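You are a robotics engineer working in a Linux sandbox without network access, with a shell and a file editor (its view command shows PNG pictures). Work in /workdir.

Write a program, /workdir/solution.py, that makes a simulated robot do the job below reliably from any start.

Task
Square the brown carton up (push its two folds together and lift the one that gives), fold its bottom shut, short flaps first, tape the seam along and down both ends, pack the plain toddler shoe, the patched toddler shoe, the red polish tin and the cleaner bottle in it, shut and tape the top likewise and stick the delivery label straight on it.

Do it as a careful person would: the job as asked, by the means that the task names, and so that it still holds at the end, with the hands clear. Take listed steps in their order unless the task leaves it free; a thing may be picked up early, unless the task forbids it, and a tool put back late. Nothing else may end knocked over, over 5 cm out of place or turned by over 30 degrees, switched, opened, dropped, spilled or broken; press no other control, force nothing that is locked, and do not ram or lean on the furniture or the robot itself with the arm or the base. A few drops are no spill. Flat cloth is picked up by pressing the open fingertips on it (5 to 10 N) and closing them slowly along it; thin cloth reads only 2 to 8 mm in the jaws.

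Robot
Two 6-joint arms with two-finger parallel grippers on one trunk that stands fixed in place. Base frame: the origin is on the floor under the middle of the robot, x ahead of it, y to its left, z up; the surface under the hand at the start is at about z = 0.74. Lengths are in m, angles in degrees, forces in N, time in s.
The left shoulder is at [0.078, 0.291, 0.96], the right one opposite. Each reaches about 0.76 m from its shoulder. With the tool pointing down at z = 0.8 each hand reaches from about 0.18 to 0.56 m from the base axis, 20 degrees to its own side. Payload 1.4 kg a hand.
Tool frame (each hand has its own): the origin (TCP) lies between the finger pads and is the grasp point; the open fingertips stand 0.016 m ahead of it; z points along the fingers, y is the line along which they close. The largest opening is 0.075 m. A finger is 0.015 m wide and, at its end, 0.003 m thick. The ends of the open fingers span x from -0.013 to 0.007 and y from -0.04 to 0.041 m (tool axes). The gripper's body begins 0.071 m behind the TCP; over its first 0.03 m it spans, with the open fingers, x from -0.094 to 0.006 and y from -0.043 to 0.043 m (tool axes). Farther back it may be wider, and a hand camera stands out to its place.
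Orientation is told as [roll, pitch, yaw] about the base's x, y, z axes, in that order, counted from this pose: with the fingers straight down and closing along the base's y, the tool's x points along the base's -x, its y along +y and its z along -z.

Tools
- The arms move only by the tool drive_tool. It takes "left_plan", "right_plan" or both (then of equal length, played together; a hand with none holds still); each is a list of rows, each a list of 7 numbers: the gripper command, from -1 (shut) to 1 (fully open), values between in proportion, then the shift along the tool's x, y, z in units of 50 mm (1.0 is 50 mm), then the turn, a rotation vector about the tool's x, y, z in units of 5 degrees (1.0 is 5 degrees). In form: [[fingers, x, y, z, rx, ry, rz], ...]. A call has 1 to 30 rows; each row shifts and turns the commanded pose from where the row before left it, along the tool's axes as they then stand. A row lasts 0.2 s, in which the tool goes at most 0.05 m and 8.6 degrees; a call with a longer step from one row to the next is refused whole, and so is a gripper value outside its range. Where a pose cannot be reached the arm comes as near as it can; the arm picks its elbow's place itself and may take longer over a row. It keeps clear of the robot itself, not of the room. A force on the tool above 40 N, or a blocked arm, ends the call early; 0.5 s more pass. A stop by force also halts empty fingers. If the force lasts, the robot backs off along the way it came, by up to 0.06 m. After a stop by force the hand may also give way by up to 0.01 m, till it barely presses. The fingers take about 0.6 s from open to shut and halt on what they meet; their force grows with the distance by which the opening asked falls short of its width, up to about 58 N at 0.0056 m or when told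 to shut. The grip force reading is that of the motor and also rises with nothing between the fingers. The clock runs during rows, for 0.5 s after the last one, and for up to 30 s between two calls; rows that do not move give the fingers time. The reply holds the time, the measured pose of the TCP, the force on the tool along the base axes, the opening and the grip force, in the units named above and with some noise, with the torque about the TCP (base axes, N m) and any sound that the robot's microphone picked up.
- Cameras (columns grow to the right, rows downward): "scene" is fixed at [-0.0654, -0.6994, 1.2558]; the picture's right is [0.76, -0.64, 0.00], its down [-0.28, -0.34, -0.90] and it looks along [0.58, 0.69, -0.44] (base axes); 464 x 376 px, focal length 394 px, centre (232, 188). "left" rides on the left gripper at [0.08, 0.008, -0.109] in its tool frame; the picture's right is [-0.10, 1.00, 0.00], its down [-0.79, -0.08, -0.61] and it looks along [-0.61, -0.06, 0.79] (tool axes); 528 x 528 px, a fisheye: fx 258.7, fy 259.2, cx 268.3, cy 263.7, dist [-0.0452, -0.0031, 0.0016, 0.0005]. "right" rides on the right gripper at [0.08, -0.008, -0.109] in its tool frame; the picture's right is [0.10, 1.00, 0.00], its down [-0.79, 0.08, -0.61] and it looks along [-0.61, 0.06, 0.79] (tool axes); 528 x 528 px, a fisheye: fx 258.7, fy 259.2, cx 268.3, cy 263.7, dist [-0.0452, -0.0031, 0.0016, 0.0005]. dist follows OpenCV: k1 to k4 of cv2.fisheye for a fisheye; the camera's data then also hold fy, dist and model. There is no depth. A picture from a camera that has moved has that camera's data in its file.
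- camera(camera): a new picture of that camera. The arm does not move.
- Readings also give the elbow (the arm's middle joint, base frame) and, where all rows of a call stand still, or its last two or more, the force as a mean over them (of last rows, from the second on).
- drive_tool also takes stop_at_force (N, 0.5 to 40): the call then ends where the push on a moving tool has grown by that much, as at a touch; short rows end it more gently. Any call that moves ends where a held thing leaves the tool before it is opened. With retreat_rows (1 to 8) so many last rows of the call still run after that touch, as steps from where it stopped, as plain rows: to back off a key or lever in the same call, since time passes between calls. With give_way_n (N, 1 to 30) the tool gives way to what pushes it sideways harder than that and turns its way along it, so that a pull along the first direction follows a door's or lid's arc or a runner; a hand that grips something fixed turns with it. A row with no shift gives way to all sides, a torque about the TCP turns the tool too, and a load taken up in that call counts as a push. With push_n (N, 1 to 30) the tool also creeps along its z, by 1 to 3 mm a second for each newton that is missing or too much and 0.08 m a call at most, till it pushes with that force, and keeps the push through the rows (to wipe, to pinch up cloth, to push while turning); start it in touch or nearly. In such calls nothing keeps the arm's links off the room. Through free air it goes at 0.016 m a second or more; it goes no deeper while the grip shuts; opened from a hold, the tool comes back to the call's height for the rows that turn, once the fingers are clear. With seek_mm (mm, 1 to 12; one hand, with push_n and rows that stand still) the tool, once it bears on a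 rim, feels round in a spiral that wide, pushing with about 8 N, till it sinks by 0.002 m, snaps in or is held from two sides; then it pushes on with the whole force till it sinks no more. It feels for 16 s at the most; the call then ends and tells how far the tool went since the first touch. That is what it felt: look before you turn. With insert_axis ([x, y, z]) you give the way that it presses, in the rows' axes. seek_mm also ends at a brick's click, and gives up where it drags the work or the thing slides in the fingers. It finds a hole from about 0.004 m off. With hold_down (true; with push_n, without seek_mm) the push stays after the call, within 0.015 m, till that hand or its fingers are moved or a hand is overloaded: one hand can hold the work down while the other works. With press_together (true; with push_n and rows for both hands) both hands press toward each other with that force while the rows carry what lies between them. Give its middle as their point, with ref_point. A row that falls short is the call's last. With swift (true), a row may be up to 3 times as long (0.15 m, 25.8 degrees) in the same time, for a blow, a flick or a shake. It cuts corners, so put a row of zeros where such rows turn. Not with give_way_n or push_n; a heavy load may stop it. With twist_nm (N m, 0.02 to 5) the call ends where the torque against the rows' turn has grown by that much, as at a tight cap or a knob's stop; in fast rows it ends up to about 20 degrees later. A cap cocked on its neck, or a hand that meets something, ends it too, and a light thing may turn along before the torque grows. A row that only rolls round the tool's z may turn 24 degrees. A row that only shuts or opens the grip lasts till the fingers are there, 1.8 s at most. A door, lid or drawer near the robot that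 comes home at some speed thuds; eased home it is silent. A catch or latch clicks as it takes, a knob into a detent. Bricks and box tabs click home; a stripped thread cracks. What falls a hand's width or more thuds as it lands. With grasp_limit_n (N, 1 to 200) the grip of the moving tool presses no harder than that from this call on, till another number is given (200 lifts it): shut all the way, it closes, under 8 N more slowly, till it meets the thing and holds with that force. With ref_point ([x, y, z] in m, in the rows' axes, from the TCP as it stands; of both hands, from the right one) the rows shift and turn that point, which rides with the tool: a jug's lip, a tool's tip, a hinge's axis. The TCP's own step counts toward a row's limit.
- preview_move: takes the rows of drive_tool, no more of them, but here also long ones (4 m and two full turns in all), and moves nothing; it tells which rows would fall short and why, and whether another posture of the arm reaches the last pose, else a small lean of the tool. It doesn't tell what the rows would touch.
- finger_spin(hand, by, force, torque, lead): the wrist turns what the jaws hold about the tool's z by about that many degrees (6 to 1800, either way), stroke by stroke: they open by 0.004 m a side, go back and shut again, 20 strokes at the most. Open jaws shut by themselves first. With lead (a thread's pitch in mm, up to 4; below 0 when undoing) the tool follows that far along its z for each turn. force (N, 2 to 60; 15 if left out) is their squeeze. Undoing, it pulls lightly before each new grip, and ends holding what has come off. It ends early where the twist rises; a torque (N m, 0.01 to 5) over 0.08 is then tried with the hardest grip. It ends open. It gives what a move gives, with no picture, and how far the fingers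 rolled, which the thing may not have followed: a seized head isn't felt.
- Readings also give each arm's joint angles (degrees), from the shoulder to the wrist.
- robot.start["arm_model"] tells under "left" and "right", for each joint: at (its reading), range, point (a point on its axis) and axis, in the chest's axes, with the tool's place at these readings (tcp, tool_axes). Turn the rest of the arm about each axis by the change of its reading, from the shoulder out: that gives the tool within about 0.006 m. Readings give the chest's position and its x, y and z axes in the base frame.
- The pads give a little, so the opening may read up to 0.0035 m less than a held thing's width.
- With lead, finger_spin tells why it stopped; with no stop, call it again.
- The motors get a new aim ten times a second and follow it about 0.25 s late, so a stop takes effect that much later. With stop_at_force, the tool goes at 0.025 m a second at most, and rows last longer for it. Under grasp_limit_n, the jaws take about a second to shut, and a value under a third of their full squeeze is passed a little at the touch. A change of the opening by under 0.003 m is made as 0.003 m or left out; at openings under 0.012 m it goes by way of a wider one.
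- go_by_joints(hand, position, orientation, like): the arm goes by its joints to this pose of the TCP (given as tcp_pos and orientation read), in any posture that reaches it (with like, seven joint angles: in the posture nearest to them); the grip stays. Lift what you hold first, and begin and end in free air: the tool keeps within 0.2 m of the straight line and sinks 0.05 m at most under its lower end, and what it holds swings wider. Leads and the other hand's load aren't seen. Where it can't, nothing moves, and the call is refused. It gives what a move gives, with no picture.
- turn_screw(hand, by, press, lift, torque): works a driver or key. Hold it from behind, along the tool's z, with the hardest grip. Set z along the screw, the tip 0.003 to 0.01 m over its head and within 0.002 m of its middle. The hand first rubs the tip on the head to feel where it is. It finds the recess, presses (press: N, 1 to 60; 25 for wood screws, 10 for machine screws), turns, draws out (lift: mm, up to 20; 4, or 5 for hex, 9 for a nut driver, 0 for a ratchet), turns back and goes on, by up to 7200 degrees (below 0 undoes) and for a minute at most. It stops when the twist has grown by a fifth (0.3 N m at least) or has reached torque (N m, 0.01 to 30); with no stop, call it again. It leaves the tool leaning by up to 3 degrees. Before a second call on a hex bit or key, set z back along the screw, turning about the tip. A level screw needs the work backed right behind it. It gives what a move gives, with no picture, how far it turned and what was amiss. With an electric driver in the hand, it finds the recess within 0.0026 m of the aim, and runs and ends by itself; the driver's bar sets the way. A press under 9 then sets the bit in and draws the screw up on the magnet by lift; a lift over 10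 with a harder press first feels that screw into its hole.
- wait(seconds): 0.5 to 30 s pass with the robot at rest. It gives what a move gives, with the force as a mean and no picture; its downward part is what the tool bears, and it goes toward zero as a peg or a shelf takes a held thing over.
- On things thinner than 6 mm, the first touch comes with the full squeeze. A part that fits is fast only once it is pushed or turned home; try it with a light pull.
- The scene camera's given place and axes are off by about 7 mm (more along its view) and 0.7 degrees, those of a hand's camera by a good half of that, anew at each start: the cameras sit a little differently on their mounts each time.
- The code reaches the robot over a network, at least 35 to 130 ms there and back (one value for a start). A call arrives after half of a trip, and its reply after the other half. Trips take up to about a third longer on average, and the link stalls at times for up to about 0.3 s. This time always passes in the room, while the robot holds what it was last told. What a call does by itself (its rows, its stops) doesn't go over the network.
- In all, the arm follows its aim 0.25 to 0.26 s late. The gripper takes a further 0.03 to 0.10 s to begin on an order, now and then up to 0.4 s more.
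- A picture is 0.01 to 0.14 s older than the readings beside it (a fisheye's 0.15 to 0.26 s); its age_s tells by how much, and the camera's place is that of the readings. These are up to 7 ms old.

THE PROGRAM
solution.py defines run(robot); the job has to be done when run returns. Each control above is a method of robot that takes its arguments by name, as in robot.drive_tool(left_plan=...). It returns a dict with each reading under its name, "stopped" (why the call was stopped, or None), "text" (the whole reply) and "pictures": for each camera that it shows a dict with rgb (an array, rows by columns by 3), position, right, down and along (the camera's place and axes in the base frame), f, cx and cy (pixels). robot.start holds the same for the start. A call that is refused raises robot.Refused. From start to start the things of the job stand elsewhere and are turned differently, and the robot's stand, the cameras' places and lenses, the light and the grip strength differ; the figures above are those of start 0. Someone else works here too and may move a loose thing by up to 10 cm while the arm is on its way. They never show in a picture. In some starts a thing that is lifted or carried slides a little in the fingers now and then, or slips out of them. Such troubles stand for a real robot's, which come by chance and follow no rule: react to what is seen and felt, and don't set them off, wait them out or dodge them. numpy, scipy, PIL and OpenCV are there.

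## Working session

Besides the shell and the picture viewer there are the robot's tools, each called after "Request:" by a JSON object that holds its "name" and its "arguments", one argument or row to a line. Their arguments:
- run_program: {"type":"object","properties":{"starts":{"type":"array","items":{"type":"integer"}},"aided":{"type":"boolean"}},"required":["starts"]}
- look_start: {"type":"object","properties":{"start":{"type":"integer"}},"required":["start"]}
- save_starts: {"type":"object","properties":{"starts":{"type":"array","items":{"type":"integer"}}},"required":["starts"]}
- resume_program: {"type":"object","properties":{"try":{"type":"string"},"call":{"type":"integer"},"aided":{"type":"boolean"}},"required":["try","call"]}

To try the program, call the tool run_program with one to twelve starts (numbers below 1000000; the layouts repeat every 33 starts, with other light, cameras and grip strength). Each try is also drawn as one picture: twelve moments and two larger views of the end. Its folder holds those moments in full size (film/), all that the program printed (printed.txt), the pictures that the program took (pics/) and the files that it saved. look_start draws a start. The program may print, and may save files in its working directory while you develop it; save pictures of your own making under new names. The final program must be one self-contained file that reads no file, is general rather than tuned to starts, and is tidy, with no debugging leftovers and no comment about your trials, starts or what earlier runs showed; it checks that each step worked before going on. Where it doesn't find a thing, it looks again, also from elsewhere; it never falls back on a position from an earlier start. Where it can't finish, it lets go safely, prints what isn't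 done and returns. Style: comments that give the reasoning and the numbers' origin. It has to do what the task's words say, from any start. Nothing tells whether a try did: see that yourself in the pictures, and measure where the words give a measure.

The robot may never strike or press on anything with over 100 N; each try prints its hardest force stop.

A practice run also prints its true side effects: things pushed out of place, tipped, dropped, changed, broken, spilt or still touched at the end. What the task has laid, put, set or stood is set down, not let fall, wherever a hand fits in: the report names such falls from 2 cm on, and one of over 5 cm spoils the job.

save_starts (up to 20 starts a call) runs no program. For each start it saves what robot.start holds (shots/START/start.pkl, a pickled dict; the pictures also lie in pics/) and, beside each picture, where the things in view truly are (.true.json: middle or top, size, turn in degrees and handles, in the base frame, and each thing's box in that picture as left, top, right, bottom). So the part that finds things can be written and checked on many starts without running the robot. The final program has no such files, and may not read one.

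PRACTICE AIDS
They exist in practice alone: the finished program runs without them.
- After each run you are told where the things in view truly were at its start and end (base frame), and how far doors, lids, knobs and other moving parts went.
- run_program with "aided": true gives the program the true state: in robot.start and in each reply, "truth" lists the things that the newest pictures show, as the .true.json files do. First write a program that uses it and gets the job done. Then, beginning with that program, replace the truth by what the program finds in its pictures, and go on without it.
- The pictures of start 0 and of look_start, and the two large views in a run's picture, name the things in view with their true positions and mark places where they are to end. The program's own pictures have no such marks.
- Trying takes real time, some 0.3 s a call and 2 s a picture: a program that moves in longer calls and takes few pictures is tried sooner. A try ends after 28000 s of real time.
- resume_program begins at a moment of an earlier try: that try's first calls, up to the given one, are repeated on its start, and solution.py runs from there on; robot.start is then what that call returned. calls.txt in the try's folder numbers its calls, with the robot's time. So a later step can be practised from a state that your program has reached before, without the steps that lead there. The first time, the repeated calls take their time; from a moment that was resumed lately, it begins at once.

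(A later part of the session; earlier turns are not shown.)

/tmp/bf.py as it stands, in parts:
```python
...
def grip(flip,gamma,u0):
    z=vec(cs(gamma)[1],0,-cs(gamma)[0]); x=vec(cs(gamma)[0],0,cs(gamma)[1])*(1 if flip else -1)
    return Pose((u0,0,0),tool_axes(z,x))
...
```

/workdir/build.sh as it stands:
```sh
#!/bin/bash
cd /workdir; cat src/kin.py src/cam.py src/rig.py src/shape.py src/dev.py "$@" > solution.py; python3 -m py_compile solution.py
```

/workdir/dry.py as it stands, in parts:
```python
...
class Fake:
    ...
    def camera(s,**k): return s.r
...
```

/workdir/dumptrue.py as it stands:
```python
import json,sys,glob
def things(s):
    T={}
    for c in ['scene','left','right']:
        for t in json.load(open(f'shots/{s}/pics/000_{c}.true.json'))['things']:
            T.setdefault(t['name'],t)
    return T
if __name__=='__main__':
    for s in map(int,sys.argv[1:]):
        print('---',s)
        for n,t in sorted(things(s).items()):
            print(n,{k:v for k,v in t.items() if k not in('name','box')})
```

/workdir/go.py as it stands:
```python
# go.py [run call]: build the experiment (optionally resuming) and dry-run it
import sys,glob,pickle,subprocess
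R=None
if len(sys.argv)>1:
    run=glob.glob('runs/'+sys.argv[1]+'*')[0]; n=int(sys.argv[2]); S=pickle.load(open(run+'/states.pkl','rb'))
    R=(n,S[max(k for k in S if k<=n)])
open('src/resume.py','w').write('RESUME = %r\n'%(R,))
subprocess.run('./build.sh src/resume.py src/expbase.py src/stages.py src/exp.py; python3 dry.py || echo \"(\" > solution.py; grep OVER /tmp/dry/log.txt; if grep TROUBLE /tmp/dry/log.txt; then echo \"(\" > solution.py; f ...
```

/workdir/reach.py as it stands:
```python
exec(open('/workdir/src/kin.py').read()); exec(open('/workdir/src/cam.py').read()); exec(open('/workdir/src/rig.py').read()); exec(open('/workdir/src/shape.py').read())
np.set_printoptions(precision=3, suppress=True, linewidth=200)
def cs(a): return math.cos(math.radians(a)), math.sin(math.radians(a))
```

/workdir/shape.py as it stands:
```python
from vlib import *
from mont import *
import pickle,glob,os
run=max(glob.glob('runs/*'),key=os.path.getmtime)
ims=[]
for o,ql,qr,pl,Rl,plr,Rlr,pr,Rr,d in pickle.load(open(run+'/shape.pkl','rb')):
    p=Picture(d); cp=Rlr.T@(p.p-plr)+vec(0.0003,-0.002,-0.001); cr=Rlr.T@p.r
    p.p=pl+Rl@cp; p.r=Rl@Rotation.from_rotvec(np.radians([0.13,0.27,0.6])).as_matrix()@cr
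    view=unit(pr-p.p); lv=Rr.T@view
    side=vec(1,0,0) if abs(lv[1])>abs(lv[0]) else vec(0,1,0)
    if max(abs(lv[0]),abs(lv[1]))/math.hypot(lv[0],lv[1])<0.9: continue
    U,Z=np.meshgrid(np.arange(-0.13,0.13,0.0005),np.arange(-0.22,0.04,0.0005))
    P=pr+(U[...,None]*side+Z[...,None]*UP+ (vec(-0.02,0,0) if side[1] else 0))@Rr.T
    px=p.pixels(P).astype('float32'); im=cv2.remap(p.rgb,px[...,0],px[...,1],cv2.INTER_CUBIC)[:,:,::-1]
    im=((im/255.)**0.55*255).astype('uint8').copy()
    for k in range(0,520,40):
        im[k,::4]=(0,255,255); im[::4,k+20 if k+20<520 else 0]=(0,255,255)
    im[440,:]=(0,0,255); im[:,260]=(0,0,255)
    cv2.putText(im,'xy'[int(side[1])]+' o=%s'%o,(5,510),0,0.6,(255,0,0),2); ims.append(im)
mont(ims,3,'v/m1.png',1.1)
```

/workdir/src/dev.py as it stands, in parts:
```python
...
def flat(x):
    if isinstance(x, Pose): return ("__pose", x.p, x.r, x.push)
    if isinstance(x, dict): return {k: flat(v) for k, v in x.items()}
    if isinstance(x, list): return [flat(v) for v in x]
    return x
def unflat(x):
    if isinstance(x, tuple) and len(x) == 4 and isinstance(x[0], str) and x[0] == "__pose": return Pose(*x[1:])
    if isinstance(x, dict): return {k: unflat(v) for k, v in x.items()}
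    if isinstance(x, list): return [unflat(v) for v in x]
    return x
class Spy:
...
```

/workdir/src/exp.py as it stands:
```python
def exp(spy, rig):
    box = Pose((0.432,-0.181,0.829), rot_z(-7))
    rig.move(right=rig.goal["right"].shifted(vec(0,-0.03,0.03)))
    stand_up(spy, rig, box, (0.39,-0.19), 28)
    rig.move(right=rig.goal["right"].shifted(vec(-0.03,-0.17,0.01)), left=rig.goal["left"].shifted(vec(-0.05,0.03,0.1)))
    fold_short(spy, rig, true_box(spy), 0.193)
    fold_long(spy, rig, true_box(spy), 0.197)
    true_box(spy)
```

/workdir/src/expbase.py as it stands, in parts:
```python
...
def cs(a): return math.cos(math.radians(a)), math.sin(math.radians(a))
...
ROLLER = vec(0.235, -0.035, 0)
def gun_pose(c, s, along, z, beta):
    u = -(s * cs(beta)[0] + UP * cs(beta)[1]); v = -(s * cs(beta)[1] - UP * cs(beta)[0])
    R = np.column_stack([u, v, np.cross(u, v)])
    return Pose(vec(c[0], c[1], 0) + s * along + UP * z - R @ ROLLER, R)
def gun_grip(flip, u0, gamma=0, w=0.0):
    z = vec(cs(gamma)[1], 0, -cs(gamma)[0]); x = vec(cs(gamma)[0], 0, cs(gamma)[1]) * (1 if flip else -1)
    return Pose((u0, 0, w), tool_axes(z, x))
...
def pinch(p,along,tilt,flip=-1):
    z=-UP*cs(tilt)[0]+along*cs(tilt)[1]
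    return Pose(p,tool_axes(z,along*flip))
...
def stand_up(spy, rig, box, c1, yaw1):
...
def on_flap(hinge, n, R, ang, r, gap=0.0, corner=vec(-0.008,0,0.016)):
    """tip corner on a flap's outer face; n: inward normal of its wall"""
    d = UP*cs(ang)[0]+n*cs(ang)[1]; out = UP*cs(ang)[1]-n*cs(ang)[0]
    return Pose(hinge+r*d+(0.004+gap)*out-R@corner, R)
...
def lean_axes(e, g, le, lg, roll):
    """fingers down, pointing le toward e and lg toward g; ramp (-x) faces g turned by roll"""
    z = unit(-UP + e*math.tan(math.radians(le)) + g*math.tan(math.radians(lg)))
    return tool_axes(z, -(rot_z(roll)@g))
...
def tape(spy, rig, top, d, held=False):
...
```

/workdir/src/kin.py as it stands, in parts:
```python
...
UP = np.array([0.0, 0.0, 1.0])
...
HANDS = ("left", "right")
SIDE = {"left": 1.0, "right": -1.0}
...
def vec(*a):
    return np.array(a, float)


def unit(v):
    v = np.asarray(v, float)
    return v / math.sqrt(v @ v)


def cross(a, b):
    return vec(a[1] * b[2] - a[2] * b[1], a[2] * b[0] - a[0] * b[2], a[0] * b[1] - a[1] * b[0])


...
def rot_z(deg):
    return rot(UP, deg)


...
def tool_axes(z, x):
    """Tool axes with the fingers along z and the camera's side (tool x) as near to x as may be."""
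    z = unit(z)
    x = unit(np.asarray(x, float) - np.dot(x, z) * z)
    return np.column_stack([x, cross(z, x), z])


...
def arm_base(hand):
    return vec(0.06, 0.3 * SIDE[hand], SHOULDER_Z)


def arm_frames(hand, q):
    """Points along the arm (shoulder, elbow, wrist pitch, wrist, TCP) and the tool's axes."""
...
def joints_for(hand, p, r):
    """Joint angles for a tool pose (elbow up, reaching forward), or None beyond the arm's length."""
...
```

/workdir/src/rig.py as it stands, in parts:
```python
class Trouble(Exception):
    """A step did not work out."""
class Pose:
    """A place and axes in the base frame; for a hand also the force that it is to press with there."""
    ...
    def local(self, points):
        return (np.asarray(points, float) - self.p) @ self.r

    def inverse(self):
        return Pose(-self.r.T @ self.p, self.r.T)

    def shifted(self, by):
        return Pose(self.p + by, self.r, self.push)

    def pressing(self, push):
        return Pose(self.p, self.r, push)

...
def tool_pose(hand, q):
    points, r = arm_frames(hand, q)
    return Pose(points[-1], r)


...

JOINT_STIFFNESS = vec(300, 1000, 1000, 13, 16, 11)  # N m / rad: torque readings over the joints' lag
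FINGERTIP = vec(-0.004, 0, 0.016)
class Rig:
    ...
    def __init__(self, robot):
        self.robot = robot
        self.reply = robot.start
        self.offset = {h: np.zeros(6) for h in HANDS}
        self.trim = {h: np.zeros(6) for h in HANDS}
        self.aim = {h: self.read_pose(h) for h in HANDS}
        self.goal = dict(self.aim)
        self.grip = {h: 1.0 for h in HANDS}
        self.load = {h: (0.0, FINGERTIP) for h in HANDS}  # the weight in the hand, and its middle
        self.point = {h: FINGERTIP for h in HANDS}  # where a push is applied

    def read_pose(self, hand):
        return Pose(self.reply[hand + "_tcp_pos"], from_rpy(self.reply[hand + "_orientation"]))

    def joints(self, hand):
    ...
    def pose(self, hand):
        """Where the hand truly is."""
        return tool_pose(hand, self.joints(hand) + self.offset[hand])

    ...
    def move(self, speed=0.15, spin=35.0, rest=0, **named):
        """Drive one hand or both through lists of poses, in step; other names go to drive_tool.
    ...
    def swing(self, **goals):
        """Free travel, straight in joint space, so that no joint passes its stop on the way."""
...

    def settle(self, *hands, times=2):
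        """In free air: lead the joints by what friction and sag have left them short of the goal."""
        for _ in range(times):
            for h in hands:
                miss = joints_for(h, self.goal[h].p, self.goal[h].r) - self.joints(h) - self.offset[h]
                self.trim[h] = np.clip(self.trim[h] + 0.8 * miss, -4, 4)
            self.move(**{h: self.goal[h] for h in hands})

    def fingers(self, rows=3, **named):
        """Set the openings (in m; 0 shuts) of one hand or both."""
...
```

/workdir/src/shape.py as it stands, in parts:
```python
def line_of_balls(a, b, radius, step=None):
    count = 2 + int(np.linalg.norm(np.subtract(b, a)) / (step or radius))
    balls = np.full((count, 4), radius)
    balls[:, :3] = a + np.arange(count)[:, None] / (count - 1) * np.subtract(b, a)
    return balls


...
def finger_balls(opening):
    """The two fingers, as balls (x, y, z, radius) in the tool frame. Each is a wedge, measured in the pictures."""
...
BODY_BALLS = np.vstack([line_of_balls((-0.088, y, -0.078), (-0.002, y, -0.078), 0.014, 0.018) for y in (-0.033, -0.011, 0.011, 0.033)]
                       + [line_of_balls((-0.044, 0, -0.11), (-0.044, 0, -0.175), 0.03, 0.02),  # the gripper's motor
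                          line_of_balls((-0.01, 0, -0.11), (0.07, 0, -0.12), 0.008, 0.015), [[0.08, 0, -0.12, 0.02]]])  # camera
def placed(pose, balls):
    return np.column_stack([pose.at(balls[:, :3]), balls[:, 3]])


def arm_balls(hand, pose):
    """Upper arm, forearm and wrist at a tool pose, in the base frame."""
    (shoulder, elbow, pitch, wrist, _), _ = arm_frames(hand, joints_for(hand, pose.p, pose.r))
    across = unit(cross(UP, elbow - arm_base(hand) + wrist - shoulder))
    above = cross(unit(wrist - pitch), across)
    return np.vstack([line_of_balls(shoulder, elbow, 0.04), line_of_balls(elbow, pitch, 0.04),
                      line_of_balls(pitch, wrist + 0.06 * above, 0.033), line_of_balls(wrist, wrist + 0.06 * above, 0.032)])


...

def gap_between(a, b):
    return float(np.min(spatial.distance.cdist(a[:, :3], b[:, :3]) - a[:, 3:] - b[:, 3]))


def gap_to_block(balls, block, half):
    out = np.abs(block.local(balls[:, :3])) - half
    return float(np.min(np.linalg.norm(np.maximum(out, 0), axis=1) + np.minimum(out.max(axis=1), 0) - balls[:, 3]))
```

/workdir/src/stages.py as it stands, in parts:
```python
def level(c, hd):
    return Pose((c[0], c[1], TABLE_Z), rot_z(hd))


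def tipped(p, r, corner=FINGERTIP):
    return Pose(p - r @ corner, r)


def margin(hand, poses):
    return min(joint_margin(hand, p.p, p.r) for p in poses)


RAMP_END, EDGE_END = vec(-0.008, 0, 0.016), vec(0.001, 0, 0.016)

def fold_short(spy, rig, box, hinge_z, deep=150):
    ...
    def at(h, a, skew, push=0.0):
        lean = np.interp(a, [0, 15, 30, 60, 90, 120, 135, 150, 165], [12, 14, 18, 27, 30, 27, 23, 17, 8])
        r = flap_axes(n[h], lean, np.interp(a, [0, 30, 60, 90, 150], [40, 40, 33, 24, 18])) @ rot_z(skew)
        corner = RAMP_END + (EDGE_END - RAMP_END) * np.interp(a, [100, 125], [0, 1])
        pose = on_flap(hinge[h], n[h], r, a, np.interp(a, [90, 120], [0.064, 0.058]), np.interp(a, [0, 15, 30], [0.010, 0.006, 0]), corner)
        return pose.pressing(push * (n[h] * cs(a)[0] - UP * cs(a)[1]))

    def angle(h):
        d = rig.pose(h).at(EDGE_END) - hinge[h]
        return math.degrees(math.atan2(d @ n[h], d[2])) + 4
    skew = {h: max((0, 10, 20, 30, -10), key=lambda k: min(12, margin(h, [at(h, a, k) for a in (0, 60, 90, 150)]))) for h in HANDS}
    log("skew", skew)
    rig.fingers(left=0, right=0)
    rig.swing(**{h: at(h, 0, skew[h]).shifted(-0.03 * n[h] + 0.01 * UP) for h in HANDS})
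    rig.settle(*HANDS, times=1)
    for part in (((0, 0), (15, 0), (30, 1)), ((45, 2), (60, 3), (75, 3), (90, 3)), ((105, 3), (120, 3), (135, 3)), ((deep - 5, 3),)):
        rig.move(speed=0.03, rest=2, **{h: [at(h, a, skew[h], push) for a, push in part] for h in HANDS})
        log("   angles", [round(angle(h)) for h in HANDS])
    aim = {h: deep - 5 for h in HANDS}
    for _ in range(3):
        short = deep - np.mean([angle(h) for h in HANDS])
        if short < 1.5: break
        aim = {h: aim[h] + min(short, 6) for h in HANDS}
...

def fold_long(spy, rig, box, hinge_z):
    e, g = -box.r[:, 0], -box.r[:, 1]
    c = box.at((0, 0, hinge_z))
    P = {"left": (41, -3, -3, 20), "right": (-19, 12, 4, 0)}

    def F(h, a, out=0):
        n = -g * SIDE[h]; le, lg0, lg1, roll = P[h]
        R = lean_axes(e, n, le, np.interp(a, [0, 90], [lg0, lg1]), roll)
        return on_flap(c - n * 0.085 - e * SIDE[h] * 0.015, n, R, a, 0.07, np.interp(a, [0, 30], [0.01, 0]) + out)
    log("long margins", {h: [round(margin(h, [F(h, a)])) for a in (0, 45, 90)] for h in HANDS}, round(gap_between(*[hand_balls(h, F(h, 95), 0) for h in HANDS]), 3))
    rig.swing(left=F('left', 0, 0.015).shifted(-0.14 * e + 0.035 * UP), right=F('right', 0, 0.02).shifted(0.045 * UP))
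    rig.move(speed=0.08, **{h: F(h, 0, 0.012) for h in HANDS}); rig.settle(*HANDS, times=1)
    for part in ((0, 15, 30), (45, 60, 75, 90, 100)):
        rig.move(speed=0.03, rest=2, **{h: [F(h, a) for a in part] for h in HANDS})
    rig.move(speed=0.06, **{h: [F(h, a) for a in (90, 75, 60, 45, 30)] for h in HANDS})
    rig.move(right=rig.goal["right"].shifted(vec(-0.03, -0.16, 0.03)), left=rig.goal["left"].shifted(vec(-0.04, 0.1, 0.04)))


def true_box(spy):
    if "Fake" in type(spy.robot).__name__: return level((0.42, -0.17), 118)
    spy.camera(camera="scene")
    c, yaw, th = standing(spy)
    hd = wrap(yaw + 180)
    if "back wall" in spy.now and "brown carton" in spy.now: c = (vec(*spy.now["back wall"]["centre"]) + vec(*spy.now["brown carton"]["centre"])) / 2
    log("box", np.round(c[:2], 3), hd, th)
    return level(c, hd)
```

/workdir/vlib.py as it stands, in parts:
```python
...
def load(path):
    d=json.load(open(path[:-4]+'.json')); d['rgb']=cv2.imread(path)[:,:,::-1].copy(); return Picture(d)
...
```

```bash
cd /workdir; python3 - <<'EOF'
s=open('src/shape.py').read()
a=s.index('def arm_balls'); b=s.index('def gap_between')
s=s[:a]+'''def balls_at(hand, q, opening, held=np.zeros((0, 4))):
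    """The arm from the elbow on, the hand and what it holds, at joint angles q, in the base frame."""
    (shoulder, elbow, pitch, wrist, tcp), r = arm_frames(hand, q)
    motor = wrist + 0.06 * cross(unit(wrist - pitch), unit(cross(UP, shoulder - arm_base(hand))))
    return np.vstack([placed(Pose(tcp, r), np.vstack([finger_balls(round(opening, 3)), BODY_BALLS, held])),
                      line_of_balls(elbow, pitch, 0.04), line_of_balls(pitch, motor, 0.033), line_of_balls(wrist, motor, 0.032)])


def hand_balls(hand, pose, opening, *held):
    return balls_at(hand, joints_for(hand, pose.p, pose.r), opening, *held)


'''+s[b:]
open('src/shape.py','w').write(s)
s=open('src/rig.py').read()
s=s.replace('''        self.point = {h: FINGERTIP for h in HANDS}  # where a push is applied
''','''        self.point = {h: FINGERTIP for h in HANDS}  # where a push is applied
        self.held = {h: np.zeros((0, 4)) for h in HANDS}  # the shape of what the hand holds, as balls
        self.blocks = {"table": (Pose((0.5, 0, TABLE_Z - 0.1)), vec(2, 2, 0.1)),  # what travel keeps clear of
                       "stand": (Pose((-0.06, 0, 0.78)), vec(0.2, 0.45, 0.1))}
''')
s=s.replace('''    def settle(self''','''    def balls(self, hand, q=None):
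        q = joints_for(hand, self.goal[hand].p, self.goal[hand].r) if q is None else q
        return balls_at(hand, q, (self.grip[hand] + 1) * 0.0375, self.held[hand])

    def travel(self, hand, goal, room=0.03, speed=0.21):
        """Free travel by the joints, round the known things and the other arm."""
        other = self.balls(OTHER[hand])

        def gaps(q):
            balls = self.balls(hand, q)
            return vec(gap_between(balls, other), *(gap_to_block(balls, *block) for block in self.blocks.values()))

        def free(a, b):
            shares = np.linspace(0, 1, 2 + int(np.abs((b - a) * SWEEP).sum() / 0.02))[1:]
            return all(np.all(gaps(a + (b - a) * k) >= need) for k in shares[np.argsort(abs(shares - 0.5))])

        self.trim[hand] = np.zeros(6)
        ends = [joints_for(hand, pose.p, pose.r) for pose in (self.goal[hand], goal)]
        if ends[1] is None:
            raise Trouble(f"the {hand} hand cannot reach {np.round(goal.p, 3)}")
        need = np.minimum(room, np.minimum(gaps(ends[0]), gaps(ends[1])) - 0.003)
        way = find_way(*ends, free)
        if way is None:
            raise Trouble(f"the {hand} hand finds no free way to {np.round(goal.p, 3)}")
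        poses = [tool_pose(hand, a + (b - a) * k) for a, b in zip(way, way[1:])
                 for k in np.linspace(0, 1, 2 + int(np.abs(b - a).max() / 5))[1:]]
        return self.move(speed=speed, spin=speed * 180, **{hand: poses})

    def settle(self''')
s=s.replace('''JOINT_STIFFNESS =''','''def find_way(start, end, free):
    """Joint postures from start to end with free straight legs between them: two random trees, then short cuts."""
    if free(start, end):
        return [start, end]
    chance = np.random.default_rng(0)
    trees = [[[start]], [[end]]]  # each branch is the way from its root
    for turn in range(600):
        mine, theirs = trees[turn % 2], trees[1 - turn % 2]
        shares = chance.dirichlet((1, 1, 1))
        aim = shares @ [start, end, RAISED] + chance.normal(size=6) * (5 + turn / 15)
        aim = np.clip(aim, JOINT_LO + vec(6, 6, 30, 6, 6, 6), JOINT_HI - 6)
        branch = min(mine, key=lambda way: np.abs((way[-1] - aim) * SWEEP).sum())
        aim = branch[-1] + (aim - branch[-1]) * chance.uniform(0.2, 1)
        if not free(branch[-1], aim):
            continue
        mine.append(branch + [aim])
        for facing in sorted(theirs, key=lambda way: np.abs((way[-1] - aim) * SWEEP).sum())[:2]:
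            if free(aim, facing[-1]):
                way = (mine[-1] + facing[::-1])[::-1 if turn % 2 else 1]
                short = [0]
                while short[-1] < len(way) - 1:
                    short.append(next(i for i in range(len(way) - 1, short[-1], -1)
                                      if i == short[-1] + 1 or free(way[short[-1]], way[i])))
                return [way[i] for i in short]
    return None


OTHER = {"left": "right", "right": "left"}
SWEEP = np.radians(vec(0.55, 0.55, 0.45, 0.28, 0.2, 0.12))  # m that the hand goes, at most, for a degree of each joint
RAISED = vec(0, 0, 60, 60, 90, 0)  # a posture with the hand high over the table
JOINT_STIFFNESS =''')
open('src/rig.py','w').write(s)
s=open('src/stages.py').read()
s=s.replace('''    rig.swing(**{h: at(h, 0, skew[h]).shifted(-0.03 * n[h] + 0.01 * UP) for h in HANDS})
''','''    carton_block(rig, box, hinge_z + 0.09)
    for h in HANDS: rig.travel(h, at(h, 0, skew[h]).shifted(-0.03 * n[h] + 0.01 * UP))
''').replace('''    rig.swing(left=F('left', 0, 0.015).shifted(-0.14 * e + 0.035 * UP), right=F('right', 0, 0.02).shifted(0.045 * UP))
''','''    carton_block(rig, box, hinge_z + 0.086)
    for h in HANDS: rig.travel(h, F(h, 0, 0.025))
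''').replace('''    rig.move(right=rig.goal["right"].shifted(vec(-0.03, -0.16, 0.03)), left=rig.goal["left"].shifted(vec(-0.04, 0.1, 0.04)))
''','''    carton_block(rig, box, hinge_z + 0.07)
    for h in HANDS: rig.travel(h, parked(h))
''').replace('''RAMP_END, EDGE''','''def carton_block(rig, box, height):
    rig.blocks["carton"] = (box @ Pose((0, 0, height / 2)), vec(0.124, 0.089, height / 2))


def parked(h):
    return tool_pose(h, vec(-10, -10, 75, 70, 90, 0))


RAMP_END, EDGE''')
open('src/stages.py','w').write(s)
s=open('src/exp.py').read()
s=s.replace('''    rig.move(right=rig.goal["right"].shifted(vec(-0.03,-0.17,0.01)), left=rig.goal["left"].shifted(vec(-0.05,0.03,0.1)))
''','''    carton_block(rig, level((0.42,-0.17),118), 0.283); log(parked("right").p)
    for h in HANDS: rig.travel(h, parked(h))
''')
open('src/exp.py','w').write(s)
EOF
time python3 go.py 026 59; grep -v '^#' /tmp/dry/log.txt
```

```text
Traceback (most recent call last):
  File "/workdir/dry.py", line 26, in <module>
    f=Fake(); ns['run'](f); print('dry ok',f.n)
              ~~~~~~~~~^^^
  File "/workdir/solution.py", line 545, in run
    try: exp(spy, rig)
         ~~~^^^^^^^^^^
  File "/workdir/solution.py", line 763, in exp
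    rig.move(right=rig.goal["right"].shifted(vec(0,-0.03,0.03)))
    ~~~~~~~~^^^^^^^^^^^^^^^^^^^^^^^^^^^^^^^^^^^^^^^^^^^^^^^^^^^^
  File "/workdir/solution.py", line 335, in move
    return self._play(aims, named)
           ~~~~~~~~~~^^^^^^^^^^^^^
  File "/workdir/solution.py", line 355, in _play
    self.reply = self.robot.drive_tool(**plans, **options)
                 ~~~~~~~~~~~~~~~~~~~~~^^^^^^^^^^^^^^^^^^^^
  File "/workdir/solution.py", line 525, in call
    STATES[s.n] = pickle.dumps(flat({**{k: v for k, v in s.rig.__dict__.items() if k not in ("robot", "reply")}, "_truth": s.truth}))
                  ~~~~~~~~~~~~^^^^^^^^^^^^^^^^^^^^^^^^^^^^^^^^^^^^^^^^^^^^^^^^^^^^^^^^^^^^^^^^^^^^^^^^^^^^^^^^^^^^^^^^^^^^^^^^^^^^^^^
_pickle.PicklingError: Can't pickle <class 'Pose'>: attribute lookup Pose on builtins failed

real	0m0.510s
user	0m0.586s
sys	0m0.091s
```

```bash
cd /workdir; python3 - <<'EOF'
s=open('src/dev.py').read()
s=s.replace('''    if isinstance(x, list): return [flat(v) for v in x]
''','''    if isinstance(x, (list, tuple)): return type(x)(flat(v) for v in x)
''').replace('''    if isinstance(x, list): return [unflat(v) for v in x]
''','''    if isinstance(x, (list, tuple)): return type(x)(unflat(v) for v in x)
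''')
open('src/dev.py','w').write(s)
EOF
time python3 go.py 026 59; grep -v '^#' /tmp/dry/log.txt
```

```text
dry ok 39
[ 0.3649 -0.3538  1.1769]
skew {'left': 0, 'right': 20}
   angles [27, 28]
   angles [99, 97]
   angles [148, 141]
   angles [159, 152]
long margins {'left': [18, 24, 30], 'right': [7, 4, 8]} 0.027
real	0m0.738s
user	0m0.871s
sys	0m0.060s
```

```bash
cd /workdir; python3 - <<'EOF'
s=open('src/stages.py').read()
a=s.index('def fold_long'); b=s.index('def true_box')
s=s[:a]+'''def hold_axes(box):
    return box.r @ tool_axes(vec(-cs(40)[1], 0, -cs(40)[0]), vec(1, 0, 0))


def hold_pose(box, top, up=0.0, push=0.0):
    return tipped(box.at((0.015, 0, top + up)), hold_axes(box), EDGE_END).pressing(-push * UP)


def fold_long(spy, rig, box, hinge_z):
    s, f = box.r[:, 0], box.r[:, 1]

    def at(h, a, out=0.0, push=0.0, along=0.02):
        n = f * SIDE[h]
        if h == "left":
            r, corner = hold_axes(box), EDGE_END
        else:
            r, corner = lean_axes(-s, n, -17, np.interp(a, [0, 90], [22, 10]), 15), RAMP_END
        hinge = box.at((along * SIDE[h], -0.085 * SIDE[h], hinge_z))
        pose = on_flap(hinge, n, r, a, 0.066, np.interp(a, [0, 30, 90], [0.01, 0.002, -0.002]) + out, corner)
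        return pose.pressing(push * (n * cs(a)[0] - UP * cs(a)[1]))
    log("long margins", {h: [round(margin(h, [at(h, a)])) for a in (0, 45, 90)] for h in HANDS}, [round(gap_between(*[hand_balls(h, at(h, a), 0) for h in HANDS]), 3) for a in (0,45,90)])
    carton_block(rig, box, hinge_z + 0.086)
    for h in HANDS: rig.travel(h, at(h, 0, 0.025))
    rig.move(speed=0.08, **{h: at(h, 0, 0.012) for h in HANDS}); rig.settle(*HANDS, times=1)
    for part in (((0, 0), (15, 2), (30, 3)), ((45, 4), (60, 5), (75, 6), (90, 7))):
        rig.move(speed=0.03, rest=2, **{h: [at(h, a, 0, push) for a, push in part] for h in HANDS})
    top = hinge_z + 0.002
    log("   tips", [np.round(1000 * (box.local(rig.pose(h).at(c)) - top * UP)) for h, c in zip(HANDS, (EDGE_END, RAMP_END))])
    rig.move(speed=0.04, right=at("right", 90, 0, 7, 0.045))
    rig.move(speed=0.04, left=hold_pose(box, top, 0.004, 3).shifted(-0.031 * f))
    rig.grip["left"] = 0.062 / 0.0375 - 1
    rig.move(speed=0.05, left=hold_pose(box, top, 0.004, 3), rest=2)
    rig.move(speed=0.04, left=hold_pose(box, top, 0, 16), rest=2)
    rig.move(speed=0.06, right=at("right", 90, 0.03, 0, 0.06))
    carton_block(rig, box, top)


GUN_BALLS = np.vstack([line_of_balls((-0.055, 0, 0), (0.07, 0, 0), 0.017), line_of_balls((0.07, 0, 0), (0.222, -0.03, 0), 0.027, 0.02),
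                       [(0.12 + 0.035 * cs(a)[0], 0.025 + 0.035 * cs(a)[1], w, 0.02) for a in range(0, 360, 40) for w in (-0.01, 0.01)]])


def take_gun(spy, rig):
    G = Pose((0.38, -0.574, 0.769), rot_z(10)); g = gun_grip(0, 0.0, w=0.002)
    rig.fingers(right=0.06)
    rig.travel("right", (G @ g).shifted(0.08 * UP)); rig.move(speed=0.08, right=G @ g); rig.fingers(right=0)
    G2 = Pose((0.385, -0.61, 0.769), rot_z(35))
    rig.move(speed=0.08, right=[(G @ g).shifted(0.025 * UP), (G2 @ g).shifted(0.025 * UP), (G2 @ g).shifted(0.001 * UP)])
    rig.fingers(right=0.06); rig.move(right=(G2 @ g).shifted(0.1 * UP))
    spy.camera(camera="right")
    t = spy.truth.get("red tape gun"); G2 = Pose(t["handles"][0], rot_z(t["yaw"])) if t and abs(t["yaw"]-35)<12 else G2
    retake_gun(spy, rig, G2)
    return G2


def retake_gun(spy, rig, G2):
    g = gun_grip(1, 0.035, w=0.0); rig.fingers(right=0.06)
    rig.travel("right", (G2 @ g).shifted(0.1 * UP)); rig.move(speed=0.08, right=(G2 @ g).shifted(0.03*UP)); rig.settle("right", times=1)
    rig.move(speed=0.08, right=G2 @ g); rig.fingers(right=0)
    rig.load["right"] = (4.5, g.local([0.11, 0.015, 0])); rig.point["right"] = g.local(ROLLER); rig.held["right"] = placed(g.inverse(), GUN_BALLS)
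    spy.camera(camera="right")
    rig.move(speed=0.1, right=(G2 @ g).shifted(0.13 * UP))


def lay_gun(spy, rig, G2):
    g = gun_grip(1, 0.035, w=0.0)
    rig.travel("right", (G2 @ g).shifted(0.13 * UP), speed=0.15); rig.move(speed=0.08, right=(G2 @ g).shifted(0.02 * UP))
    rig.load["right"] = (0, FINGERTIP); rig.point["right"] = FINGERTIP; rig.held["right"] = np.zeros((0, 4))
    rig.move(speed=0.03, right=G2 @ g, rest=2); rig.fingers(right=0.06); rig.move(right=(G2 @ g).shifted(0.1 * UP))


def tape_seam(spy, rig, box, top):
    s, f, r, wall = box.r[:, 0], box.r[:, 1], 0.0125, 0.124
    g = gun_grip(1, 0.035, w=0.0)

    def at(along, up, beta, push=(0, 0)):
        return (gun_pose(box.p, s, along, TABLE_Z + top + up, beta) @ g).pressing(push[0] * s - push[1] * UP)

    def go(*steps, speed=0.025):
        rig.move(speed=speed, spin=15, rest=1, right=[at(*step) for step in steps])
        x = box.local((rig.pose("right") @ g.inverse()).at(ROLLER)) - top * UP
        log("   ", np.round(steps[-1][:3], 3), "roller", np.round(1000 * x))
        return x[0], x[2]
    rig.travel("right", at(-wall - r - 0.035, -0.06, 102), speed=0.15); rig.settle("right", times=1); spy.camera(camera="right")
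    go((-wall - r, -0.06, 102), (-wall - r, -0.06, 102, (5, 0)))
    near, up = go((-wall - r, -0.02, 102, (5, -2)))
    for rise in np.arange(-0.015, 0.035, 0.005):
        along, up = go((-wall - r, rise, 102, (5, -2)))
        if along > near + 0.007: break
    along, lid = go((near + 0.018, up + 0.002, 98, (2, 1)), (near + 0.028, up - 0.002, 95, (2, 5)), (near + 0.036, up - 0.002, 92, (2, 7)))
    r2 = box.r @ tool_axes(vec(-0.9, 0.67, -1), rot_z(-20) @ vec(1, 0, 0))
    side = lambda dz, push=0: tipped(box.at((0.04, -0.063, top + dz)), r2, EDGE_END).pressing(-push * UP)
    log("side margin", margin("left", [side(0), side(0.025)]))
    rig.move(speed=0.06, left=[hold_pose(box, top, 0, 6), hold_pose(box, top, 0.025)]); rig.fingers(left=0)
    rig.move(speed=0.06, left=[side(0.025), side(0.0), side(0, 14)])
    far = near + 2 * (wall + r)
    along, lid = go((-0.05, lid, 78, (2, 7)), (0.03, lid, 62, (2, 7)), (far - 0.045, lid, 46, (2, 7))); gaps(rig)
    for out in np.arange(-0.035, 0.02, 0.005):
        along, up = go((far + out, lid, 42, (1, 6)))
        if up < lid - 0.004: break
    far = along + 0.004
    go((far + 0.002, lid - 0.012, 39, (0, 4)), (far, lid - 0.02, 37, (-2, 2)), (far, lid - 0.022, 37, (-5, 2)))
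    go((far, lid - r - 0.03, 37, (-5, 2))); go((far, lid - r - 0.055, 37, (-5, 2))); gaps(rig); spy.camera(camera="scene")
    for be in (44, 50, 56): go((far, lid - r - 0.055, be, (-4, 0)))
    go((far, lid - r - 0.055, 50), (far + 0.035, lid - r - 0.05, 50)); gaps(rig)
    rig.move(speed=0.06, left=[side(0.0), side(0.03)])
    rig.travel("left", parked("left"))


'''+s[b:]
open('src/stages.py','w').write(s)
s=open('src/exp.py').read()
s=s.replace('''    fold_long(spy, rig, true_box(spy), 0.197)
    true_box(spy)
''','''    fold_long(spy, rig, true_box(spy), 0.197)
    box = true_box(spy); G2 = take_gun(spy, rig)
    tape_seam(spy, rig, box, 0.199); lay_gun(spy, rig, G2); box = true_box(spy)
    rig.fingers(left=0.075); rig.travel("left", Pose(box.at((0.19,0,0.2)), box.r@tool_axes(vec(-0.9,0,-0.6), vec(1,0,0)))); spy.camera(camera="left")
''')
open('src/exp.py','w').write(s)
EOF
time python3 go.py 026 59; grep -v '^#' /tmp/dry/log.txt | grep -v roller
```

```text
[ 0.3649 -0.3538  1.1769]
skew {'left': 0, 'right': 20}
   angles [27, 28]
   angles [99, 97]
   angles [148, 141]
   angles [159, 152]Traceback (most recent call last):
  File "/workdir/dry.py", line 26, in <module>
    f=Fake(); ns['run'](f); print('dry ok',f.n)
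              ~~~~~~~~~^^^
  File "/workdir/solution.py", line 545, in run
    try: exp(spy, rig)
         ~~~^^^^^^^^^^
  File "/workdir/solution.py", line 856, in exp
    fold_long(spy, rig, true_box(spy), 0.197)
    ~~~~~~~~~^^^^^^^^^^^^^^^^^^^^^^^^^^^^^^^^
  File "/workdir/solution.py", line 753, in fold_long
    log("long margins", {h: [round(margin(h, [at(h, a)])) for a in (0, 45, 90)] for h in HANDS}, [round(gap_between(*[hand_balls(h, at(h, a), 0) for h in HANDS]), 3) for a in (0,45,90)])
                                                                                                                      ~~~~~~~~~~^^^^^^^^^^^^^^^^
  File "/workdir/solution.py", line 460, in hand_balls
    return balls_at(hand, joints_for(hand, pose.p, pose.r), opening, *held)
  File "/workdir/solution.py", line 453, in balls_at
    (shoulder, elbow, pitch, wrist, tcp), r = arm_frames(hand, q)
                                              ~~~~~~~~~~^^^^^^^^^
  File "/workdir/solution.py", line 88, in arm_frames
    r = rot_z(-s * q[0])
                   ~^^^
TypeError: 'NoneType' object is not subscriptable

real	0m0.753s
user	0m0.790s
sys	0m0.084s
```

```bash
cd /workdir; cat > o4.py <<'EOF'
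exec(open('reach.py').read()); exec(open('src/expbase.py').read()); exec(open('src/stages.py').read())
def at(box,h,a,r,corner,along=0.02,hz=0.197):
    n=box.r[:,1]*SIDE[h]; hinge=box.at((along*SIDE[h],-0.085*SIDE[h],hz))
    return on_flap(hinge,n,r,a,0.066,np.interp(a,[0,30,90],[0.03,0.002,-0.002]),corner)
for c,hd in (((.42,-.17),118),((.45,-.2),118),((.40,-.14),112),((.42,-.2),125)):
    box=level(c,hd); s,f=box.r[:,0],box.r[:,1]; print(c,hd)
    print(' L',*['%d,%d:'%(ls,lf)+'/'.join('%d'%margin('left',[at(box,'left',a,box.r@tool_axes(vec(-math.tan(math.radians(ls)),math.tan(math.radians(lf)),-1),vec(1,0,0)),EDGE_END)]) for a in (0,45,90)) for ls in (40,50,58) for lf in (0,-15)])
    print(' R',*['%d,%d,%d:'%(le,lg,ro)+'/'.join('%d'%margin('right',[at(box,'right',a,lean_axes(-s,-f,le,lg,ro),RAMP_END)]) for a in (0,45,90)) for le in (-5,-17) for lg in (10,22) for ro in (0,25)])
EOF
python3 o4.py
```

```text
(0.42, -0.17) 118
 L 40,0:-90/9/19 40,-15:-90/14/22 50,0:14/24/30 50,-15:19/26/31 58,0:23/31/36 58,-15:27/33/37
 R -5,10,0:11/13/22 -5,10,25:11/13/23 -5,22,0:22/28/38 -5,22,25:22/28/39 -17,10,0:6/8/17 -17,10,25:6/8/18 -17,22,0:16/23/33 -17,22,25:17/23/34
(0.45, -0.2) 118
 L 40,0:-90/-90/2 40,-15:-90/-90/9 50,0:-90/12/21 50,-15:3/16/23 58,0:12/23/29 58,-15:18/25/30
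 R -5,10,0:9/10/19 -5,10,25:10/11/20 -5,22,0:21/26/36 -5,22,25:22/27/37 -17,10,0:2/3/12 -17,10,25:3/3/13 -17,22,0:14/19/29 -17,22,25:14/19/30
(0.4, -0.14) 112
 L 40,0:-90/18/26 40,-15:12/23/29 50,0:17/28/35 50,-15:24/32/37 58,0:26/35/40 58,-15:30/37/42
 R -5,10,0:12/15/25 -5,10,25:12/15/25 -5,22,0:24/30/41 -5,22,25:24/30/41 -17,10,0:11/14/23 -17,10,25:11/14/24 -17,22,0:22/28/39 -17,22,25:22/29/40
(0.42, -0.2) 125
 L 40,0:-90/1/14 40,-15:-90/3/14 50,0:15/21/27 50,-15:18/21/26 58,0:24/29/33 58,-15:26/29/33
 R -5,10,0:8/11/20 -5,10,25:8/11/21 -5,22,0:18/24/35 -5,22,25:18/25/36 -17,10,0:0/2/12 -17,10,25:0/3/13 -17,22,0:9/16/27 -17,22,25:9/17/28
```

```bash
cd /workdir; python3 - <<'EOF'
s=open('src/stages.py').read()
s=s.replace('''def hold_axes(box):
    return box.r @ tool_axes(vec(-cs(40)[1], 0, -cs(40)[0]), vec(1, 0, 0))''','''def hold_axes(box, lean=46):
    return box.r @ tool_axes(vec(-cs(lean)[1], 0, -cs(lean)[0]), vec(1, 0, 0))''').replace('r, corner = hold_axes(box), EDGE_END','r, corner = hold_axes(box, np.interp(a, [20, 80], [56, 46])), EDGE_END').replace('lean_axes(-s, n, -17, np.interp(a, [0, 90], [22, 10]), 15)','lean_axes(-s, n, -12, np.interp(a, [0, 90], [22, 12]), 10)')
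open('src/stages.py','w').write(s)
EOF
time python3 go.py 026 59; grep -v '^#' /tmp/dry/log.txt | grep -v roller
```

```text
dry ok 73
TROUBLE the left hand cannot reach [ 0.459 -0.094  0.969] None
[ 0.3649 -0.3538  1.1769]
skew {'left': 0, 'right': 20}
   angles [27, 28]
   angles [99, 97]
   angles [148, 141]
   angles [159, 152]
long margins {'left': [24, 26, 27], 'right': [21, 19, 23]} [0.112, 0.01, -0.011]
   tips [array([ 38., -16., -15.]), array([-22.,  20.,  -2.])]
side margin -90.0
TROUBLE the left hand cannot reach [ 0.459 -0.094  0.969] None
real	0m0.875s
user	0m1.023s
sys	0m0.048s
```

```bash
cd /workdir; cat > o5.py <<'EOF'
import sys
exec(open('reach.py').read()); exec(open('src/expbase.py').read()); exec(open('src/stages.py').read())
WIN=[level((.42+dx,-.175+dy),120+dh) for dx,dy,dh in ((.02,-.02,-5),(.02,-.02,5),(-.02,.02,-5),(-.02,-.02,5),(.02,.02,-5))]
T=lambda a: math.tan(math.radians(a))
g=gun_grip(1,0.035); held=placed(g.inverse(),GUN_BALLS)
def side(x,v=False):
    sL,ls,lf,roll,b2,b3=x; ms=[];gs=[];gl=[];mr=[]
    for box in WIN:
      for top in (.199,.122):
        r=box.r@tool_axes(vec(T(ls),T(lf),-1),rot_z(roll)@vec(1,0,0)); P=tipped(box.at((sL,-.063,top)),r,EDGE_END)
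        m=margin('left',[P,P.shifted(.02*UP)]); ms.append(m)
        if m<-20: return -9
        LB=hand_balls('left',P,0); far=np.linalg.norm(LB[:,:3]-P.at(FINGERTIP),axis=1)>0.04
        gl.append(gap_to_block(LB[far],box@Pose((0,0,top/2)),vec(.124,.089,top/2)))
        for al,dz,b in ((0.0,.0125,b2+18),(.06,.0125,b2+8),(.124,.0125,b2),(.1365,-.055,b3),(.1365,-.055,54)):
            H=gun_pose(box.p,box.r[:,0],al,.74+top+dz,b)@g; m=margin('right',[H]); mr.append(m)
            if m<-20: return -9
            gs.append(gap_between(LB,hand_balls('right',H,0.022,held)))
    if v: print(np.round(x,3),'mL',round(min(ms)),'mR',round(min(mr)),'gap',round(min(gs),3),np.argmin(gs),'gl',round(min(gl),3))
    return min(min(ms)/8,min(mr)/8,min(gs)/.022,min(gl)/.012)
def longf(x,v=False):
    l0,l1,lf0,lf1,al,re,rg0,rg1,ro,ar=x; ms=[];gs=[]
    for box in WIN:
      for hz in (.197,.12):
        s,f=box.r[:,0],box.r[:,1]
        for a in (0,50,90):
            P={}
            for h in HANDS:
                n=f*SIDE[h]; k=a/90
                if h=='left': r=box.r@tool_axes(vec(-T(l0+(l1-l0)*k),T(lf0+(lf1-lf0)*k),-1),vec(1,0,0)); c=EDGE_END
                else: r=lean_axes(-s,n,re,rg0+(rg1-rg0)*k,ro); c=RAMP_END
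                P[h]=on_flap(box.at((al if h=='left' else ar,-.085*SIDE[h],hz)),n,r,a,.066,0.025*(a==0),c); ms.append(margin(h,[P[h]]))
                if ms[-1]<-20: return -9
            if a: gs.append(gap_between(*[hand_balls(h,P[h],0.0) for h in HANDS]))
    if v: print(np.round(x,3),'m',round(min(ms)),np.argmin(ms),'gap',round(min(gs),3),np.argmin(gs))
    return min(min(ms)/8,min(gs)/.022)
F,B={'s':(side,[(0.03,float(sys.argv[2])),(-62,-20),(-10,50),(-60,60),(38,55),(28,42)]),'l':(longf,[(45,58),(40,52),(-12,8),(-12,8),(0,.03),(-30,0),(5,25),(0,20),(-20,40),(-.04,0)])}[sys.argv[1]]
r=optimize.differential_evolution(lambda x:-F(x),B,popsize=6,maxiter=30,seed=1,polish=False,tol=0); F(r.x,True)
EOF
time ((python3 o5.py s .05;  python3 o5.py s .08) & python3 o5.py l 0; wait)
```

```text
[  0.05  -61.877  39.492  13.04   54.431  30.772] mL 20 mR 2 gap 0.007 3 gl 0.008
[ 56.939  50.599  -8.747   5.704   0.027  -9.496  24.633  18.073 -19.463  -0.039] m 16 37 gap 0.044 15
[  0.08  -59.895  38.687   2.899  53.054  34.066] mL 23 mR 5 gap 0.013 3 gl 0.01
real	0m23.795s
user	0m36.165s
sys	0m0.148s
```

```bash
cd /workdir; sed -i 's/^WIN=.*/WIN=[level((.42+dx,-.17+dy),127+dh) for dx,dy,dh in ((.015,-.015,-4),(.015,-.015,4),(-.015,.015,-4),(-.015,-.015,4),(.015,.015,-4))]/; s/(.1365,-.055,54))/(.1365,-.055,52))/' o5.py; cat > o4.py <<'EOF'
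exec(open('reach.py').read()); exec(open('src/expbase.py').read()); exec(open('src/stages.py').read())
def walls(box,H): return [(box@Pose((k*.12,0,H/2)),vec(.004,.089,H/2)) for k in (1,-1)]+[(box@Pose((0,k*.085,H/2)),vec(.124,.004,H/2)) for k in (1,-1)]
for c in ((.42,-.17),(.40,-.14)):
  box=level(c,127); print(c)
  for z in (0.035,0.08,0.14,0.25):
    out=''
    for lean in (0,10,20,30,40):
        ok=[]
        for sp in np.arange(-.1,.101,.005):
            P=Pose(box.at((sp,0,z)),hold_axes(box,lean))
            if margin('left',[P])>5 and min(gap_to_block(hand_balls('left',P,.05),*w) for w in walls(box,.2))>0.004: ok.append(sp)
        out+='  %d:%s'%(lean,'%d..%d'%(1000*ok[0],1000*ok[-1]) if ok else '-')
    print('  z',z,out)
EOF
python3 o4.py;  (python3 o5.py s .05 & python3 o5.py s .08; wait); python3 dumptrue.py 0 | grep -v carton | grep -E "shoe|tin|bottle|label|inside"
```

```text
(0.42, -0.17)
  z 0.035   0:-  10:-  20:-  30:-  40:-54..-49
  z 0.08   0:-  10:-  20:-  30:-  40:-49..-49
  z 0.14   0:-  10:90..90  20:50..75  30:20..60  40:40..45
  z 0.25   0:-  10:-  20:100..100  30:55..100  40:5..100
(0.4, -0.14)
  z 0.035   0:-  10:-  20:-  30:-54..-39  40:-69..-49
  z 0.08   0:-  10:-  20:-  30:-44..-39  40:-69..-49
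  z 0.14   0:-  10:55..90  20:15..75  30:20..60  40:-74..45
  z 0.25   0:-  10:-  20:65..100  30:15..100  40:-29..100
[  0.05  -53.66   40.549  16.839  45.396  39.868] mL 20 mR 8 gap 0.022 43 gl 0.012
[  0.079 -49.204  35.176  -1.553  52.918  41.985] mL 23 mR 10 gap 0.028 43 gl 0.017
cleaner bottle {'centre': [0.687, 0.007, 0.784], 'size': [0.038, 0.038, 0.089], 'yaw': 69.0, 'tilt': 0, 'foot_top_z': [0.74, 0.829]}
delivery label {'centre': [0.565, 0.185, 0.815], 'size': [0.076, 0.114, 0.0], 'yaw': -90.0, 'tilt': 0, 'foot_top_z': [0.814, 0.816]}
label feeder {'centre': [0.591, 0.185, 0.777], 'size': [0.12, 0.118, 0.075], 'yaw': -90.0, 'tilt': 0, 'foot_top_z': [0.74, 0.815]}
patched toddler shoe {'centre': [0.385, 0.074, 0.761], 'size': [0.055, 0.144, 0.042], 'yaw': -91.0, 'tilt': 0, 'foot_top_z': [0.74, 0.782]}
plain toddler shoe {'centre': [0.385, 0.166, 0.761], 'size': [0.055, 0.144, 0.042], 'yaw': -88.0, 'tilt': 0, 'foot_top_z': [0.74, 0.782]}
red polish tin {'centre': [0.431, 0.267, 0.752], 'size': [0.058, 0.058, 0.024], 'yaw': 167.0, 'tilt': 0, 'foot_top_z': [0.74, 0.764]}
```

```bash
cd /workdir
python3 - <<'EOF'
s=open('src/stages.py').read()
s=s.replace("hold_axes(box, np.interp(a, [20, 80], [56, 46]))","hold_axes(box, np.interp(a, [20, 80], [56, 48]))").replace("def hold_axes(box, lean=46)","def hold_axes(box, lean=48)")
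s=s.replace("lean_axes(-s, n, -12, np.interp(a, [0, 90], [22, 12]), 10)","lean_axes(-s, n, -10, np.interp(a, [0, 90], [24, 18]), -10)")
s=s.replace("def at(h, a, out=0.0, push=0.0, along=0.02):","def at(h, a, out=0.0, push=0.0, along=0.024):").replace("hinge = box.at((along * SIDE[h],","hinge = box.at((0.018 if h == 'left' else -along - 0.008,")
s=s.replace("r2 = box.r @ tool_axes(vec(-0.9, 0.67, -1), rot_z(-20) @ vec(1, 0, 0))","r2 = box.r @ tool_axes(vec(-1.25, 0.78, -1), rot_z(8) @ vec(1, 0, 0))").replace("box.at((0.04, -0.063, top + dz))","box.at((0.055, -0.063, top + dz))")
s=s.replace("(far - 0.045, lid, 46,","(far - 0.045, lid, 50,").replace("lid, 42, (1, 6)","lid, 45, (1, 6)").replace("lid - 0.012, 39,","lid - 0.012, 42,").replace(", 37, (",", 40, (")
s=s.replace('''def hold_axes''','''def shift_carton(spy, rig, box, to, height):
    def grip(b, ahead):
        return b @ Pose((0, 0.086, height - 0.022), tool_axes(vec(-cs(ahead)[1], 0, -cs(ahead)[0]), vec(1, 0, 0)))
    ahead = max((0, 10, 20, 30, -10), key=lambda k: min(12, margin("right", [grip(b, k).shifted(z * UP) for b in (box, to) for z in (0, 0.05)])))
    log("shift", ahead, margin("right", [grip(b, ahead).shifted(z * UP) for b in (box, to) for z in (0, 0.05)]))
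    carton_block(rig, box, height); rig.fingers(right=0.05)
    rig.travel("right", grip(box, ahead).shifted(0.05 * UP)); rig.move(speed=0.08, right=grip(box, ahead)); rig.settle("right", times=1); rig.fingers(right=0)
    rig.move(speed=0.05, spin=20, right=[grip(box, ahead).shifted(0.005 * UP), grip(to, ahead).shifted(0.005 * UP)]); rig.settle("right", times=1)
    rig.move(speed=0.05, right=grip(to, ahead)); rig.fingers(right=0.04); rig.move(speed=0.08, right=grip(to, ahead).shifted(0.05 * UP))
    carton_block(rig, to, height)


def hold_axes''')
s=s.replace('return level((0.42, -0.17), 118)','return level(*spy.expect)')
open('src/stages.py','w').write(s)
open('src/exp.py','w').write('''def exp(spy, rig):
    box = Pose((0.432,-0.181,0.829), rot_z(-7))
    rig.move(right=rig.goal["right"].shifted(vec(0,-0.03,0.03)))
    stand_up(spy, rig, box, (0.385,-0.18), 18); spy.expect = (0.42,-0.165), 108
    carton_block(rig, level(*spy.expect), 0.283)
    for h in HANDS: rig.travel(h, parked(h))
    fold_short(spy, rig, true_box(spy), 0.193); rig.travel("left", parked("left"))
    shift_carton(spy, rig, true_box(spy), level((0.42,-0.17),127), 0.283); spy.expect = (0.42,-0.17), 127
    rig.fingers(right=0); fold_long(spy, rig, true_box(spy), 0.197)
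    box = true_box(spy); G2 = take_gun(spy, rig)
    tape_seam(spy, rig, box, 0.199); lay_gun(spy, rig, G2); box = true_box(spy)
    rig.fingers(left=0.075); rig.travel("left", Pose(box.at((0.19,0,0.2)), box.r@tool_axes(vec(-0.9,0,-0.6), vec(1,0,0)))); spy.camera(camera="left")
''')
EOF
time python3 go.py 026 59; grep -v '^#' /tmp/dry/log.txt | grep -v roller
```

```text
dry ok 107
OVER 3.7
skew {'left': 0, 'right': 10}
   angles [27, 27]
   angles [99, 97]
   angles [148, 141]
   angles [159, 151]
shift 0 -5.326668940038687
long margins {'left': [28, 29, 29], 'right': [19, 20, 27]} [0.121, 0.04, 0.017]
   tips [array([ 38., -18., -17.]), array([-34.,  22.,  -2.])]
side margin 27.68037288993977
   gap 0.06
   gap 0.084
   gap 0.071
OVER 3.7
real	0m1.808s
user	0m1.741s
sys	0m0.120s
```

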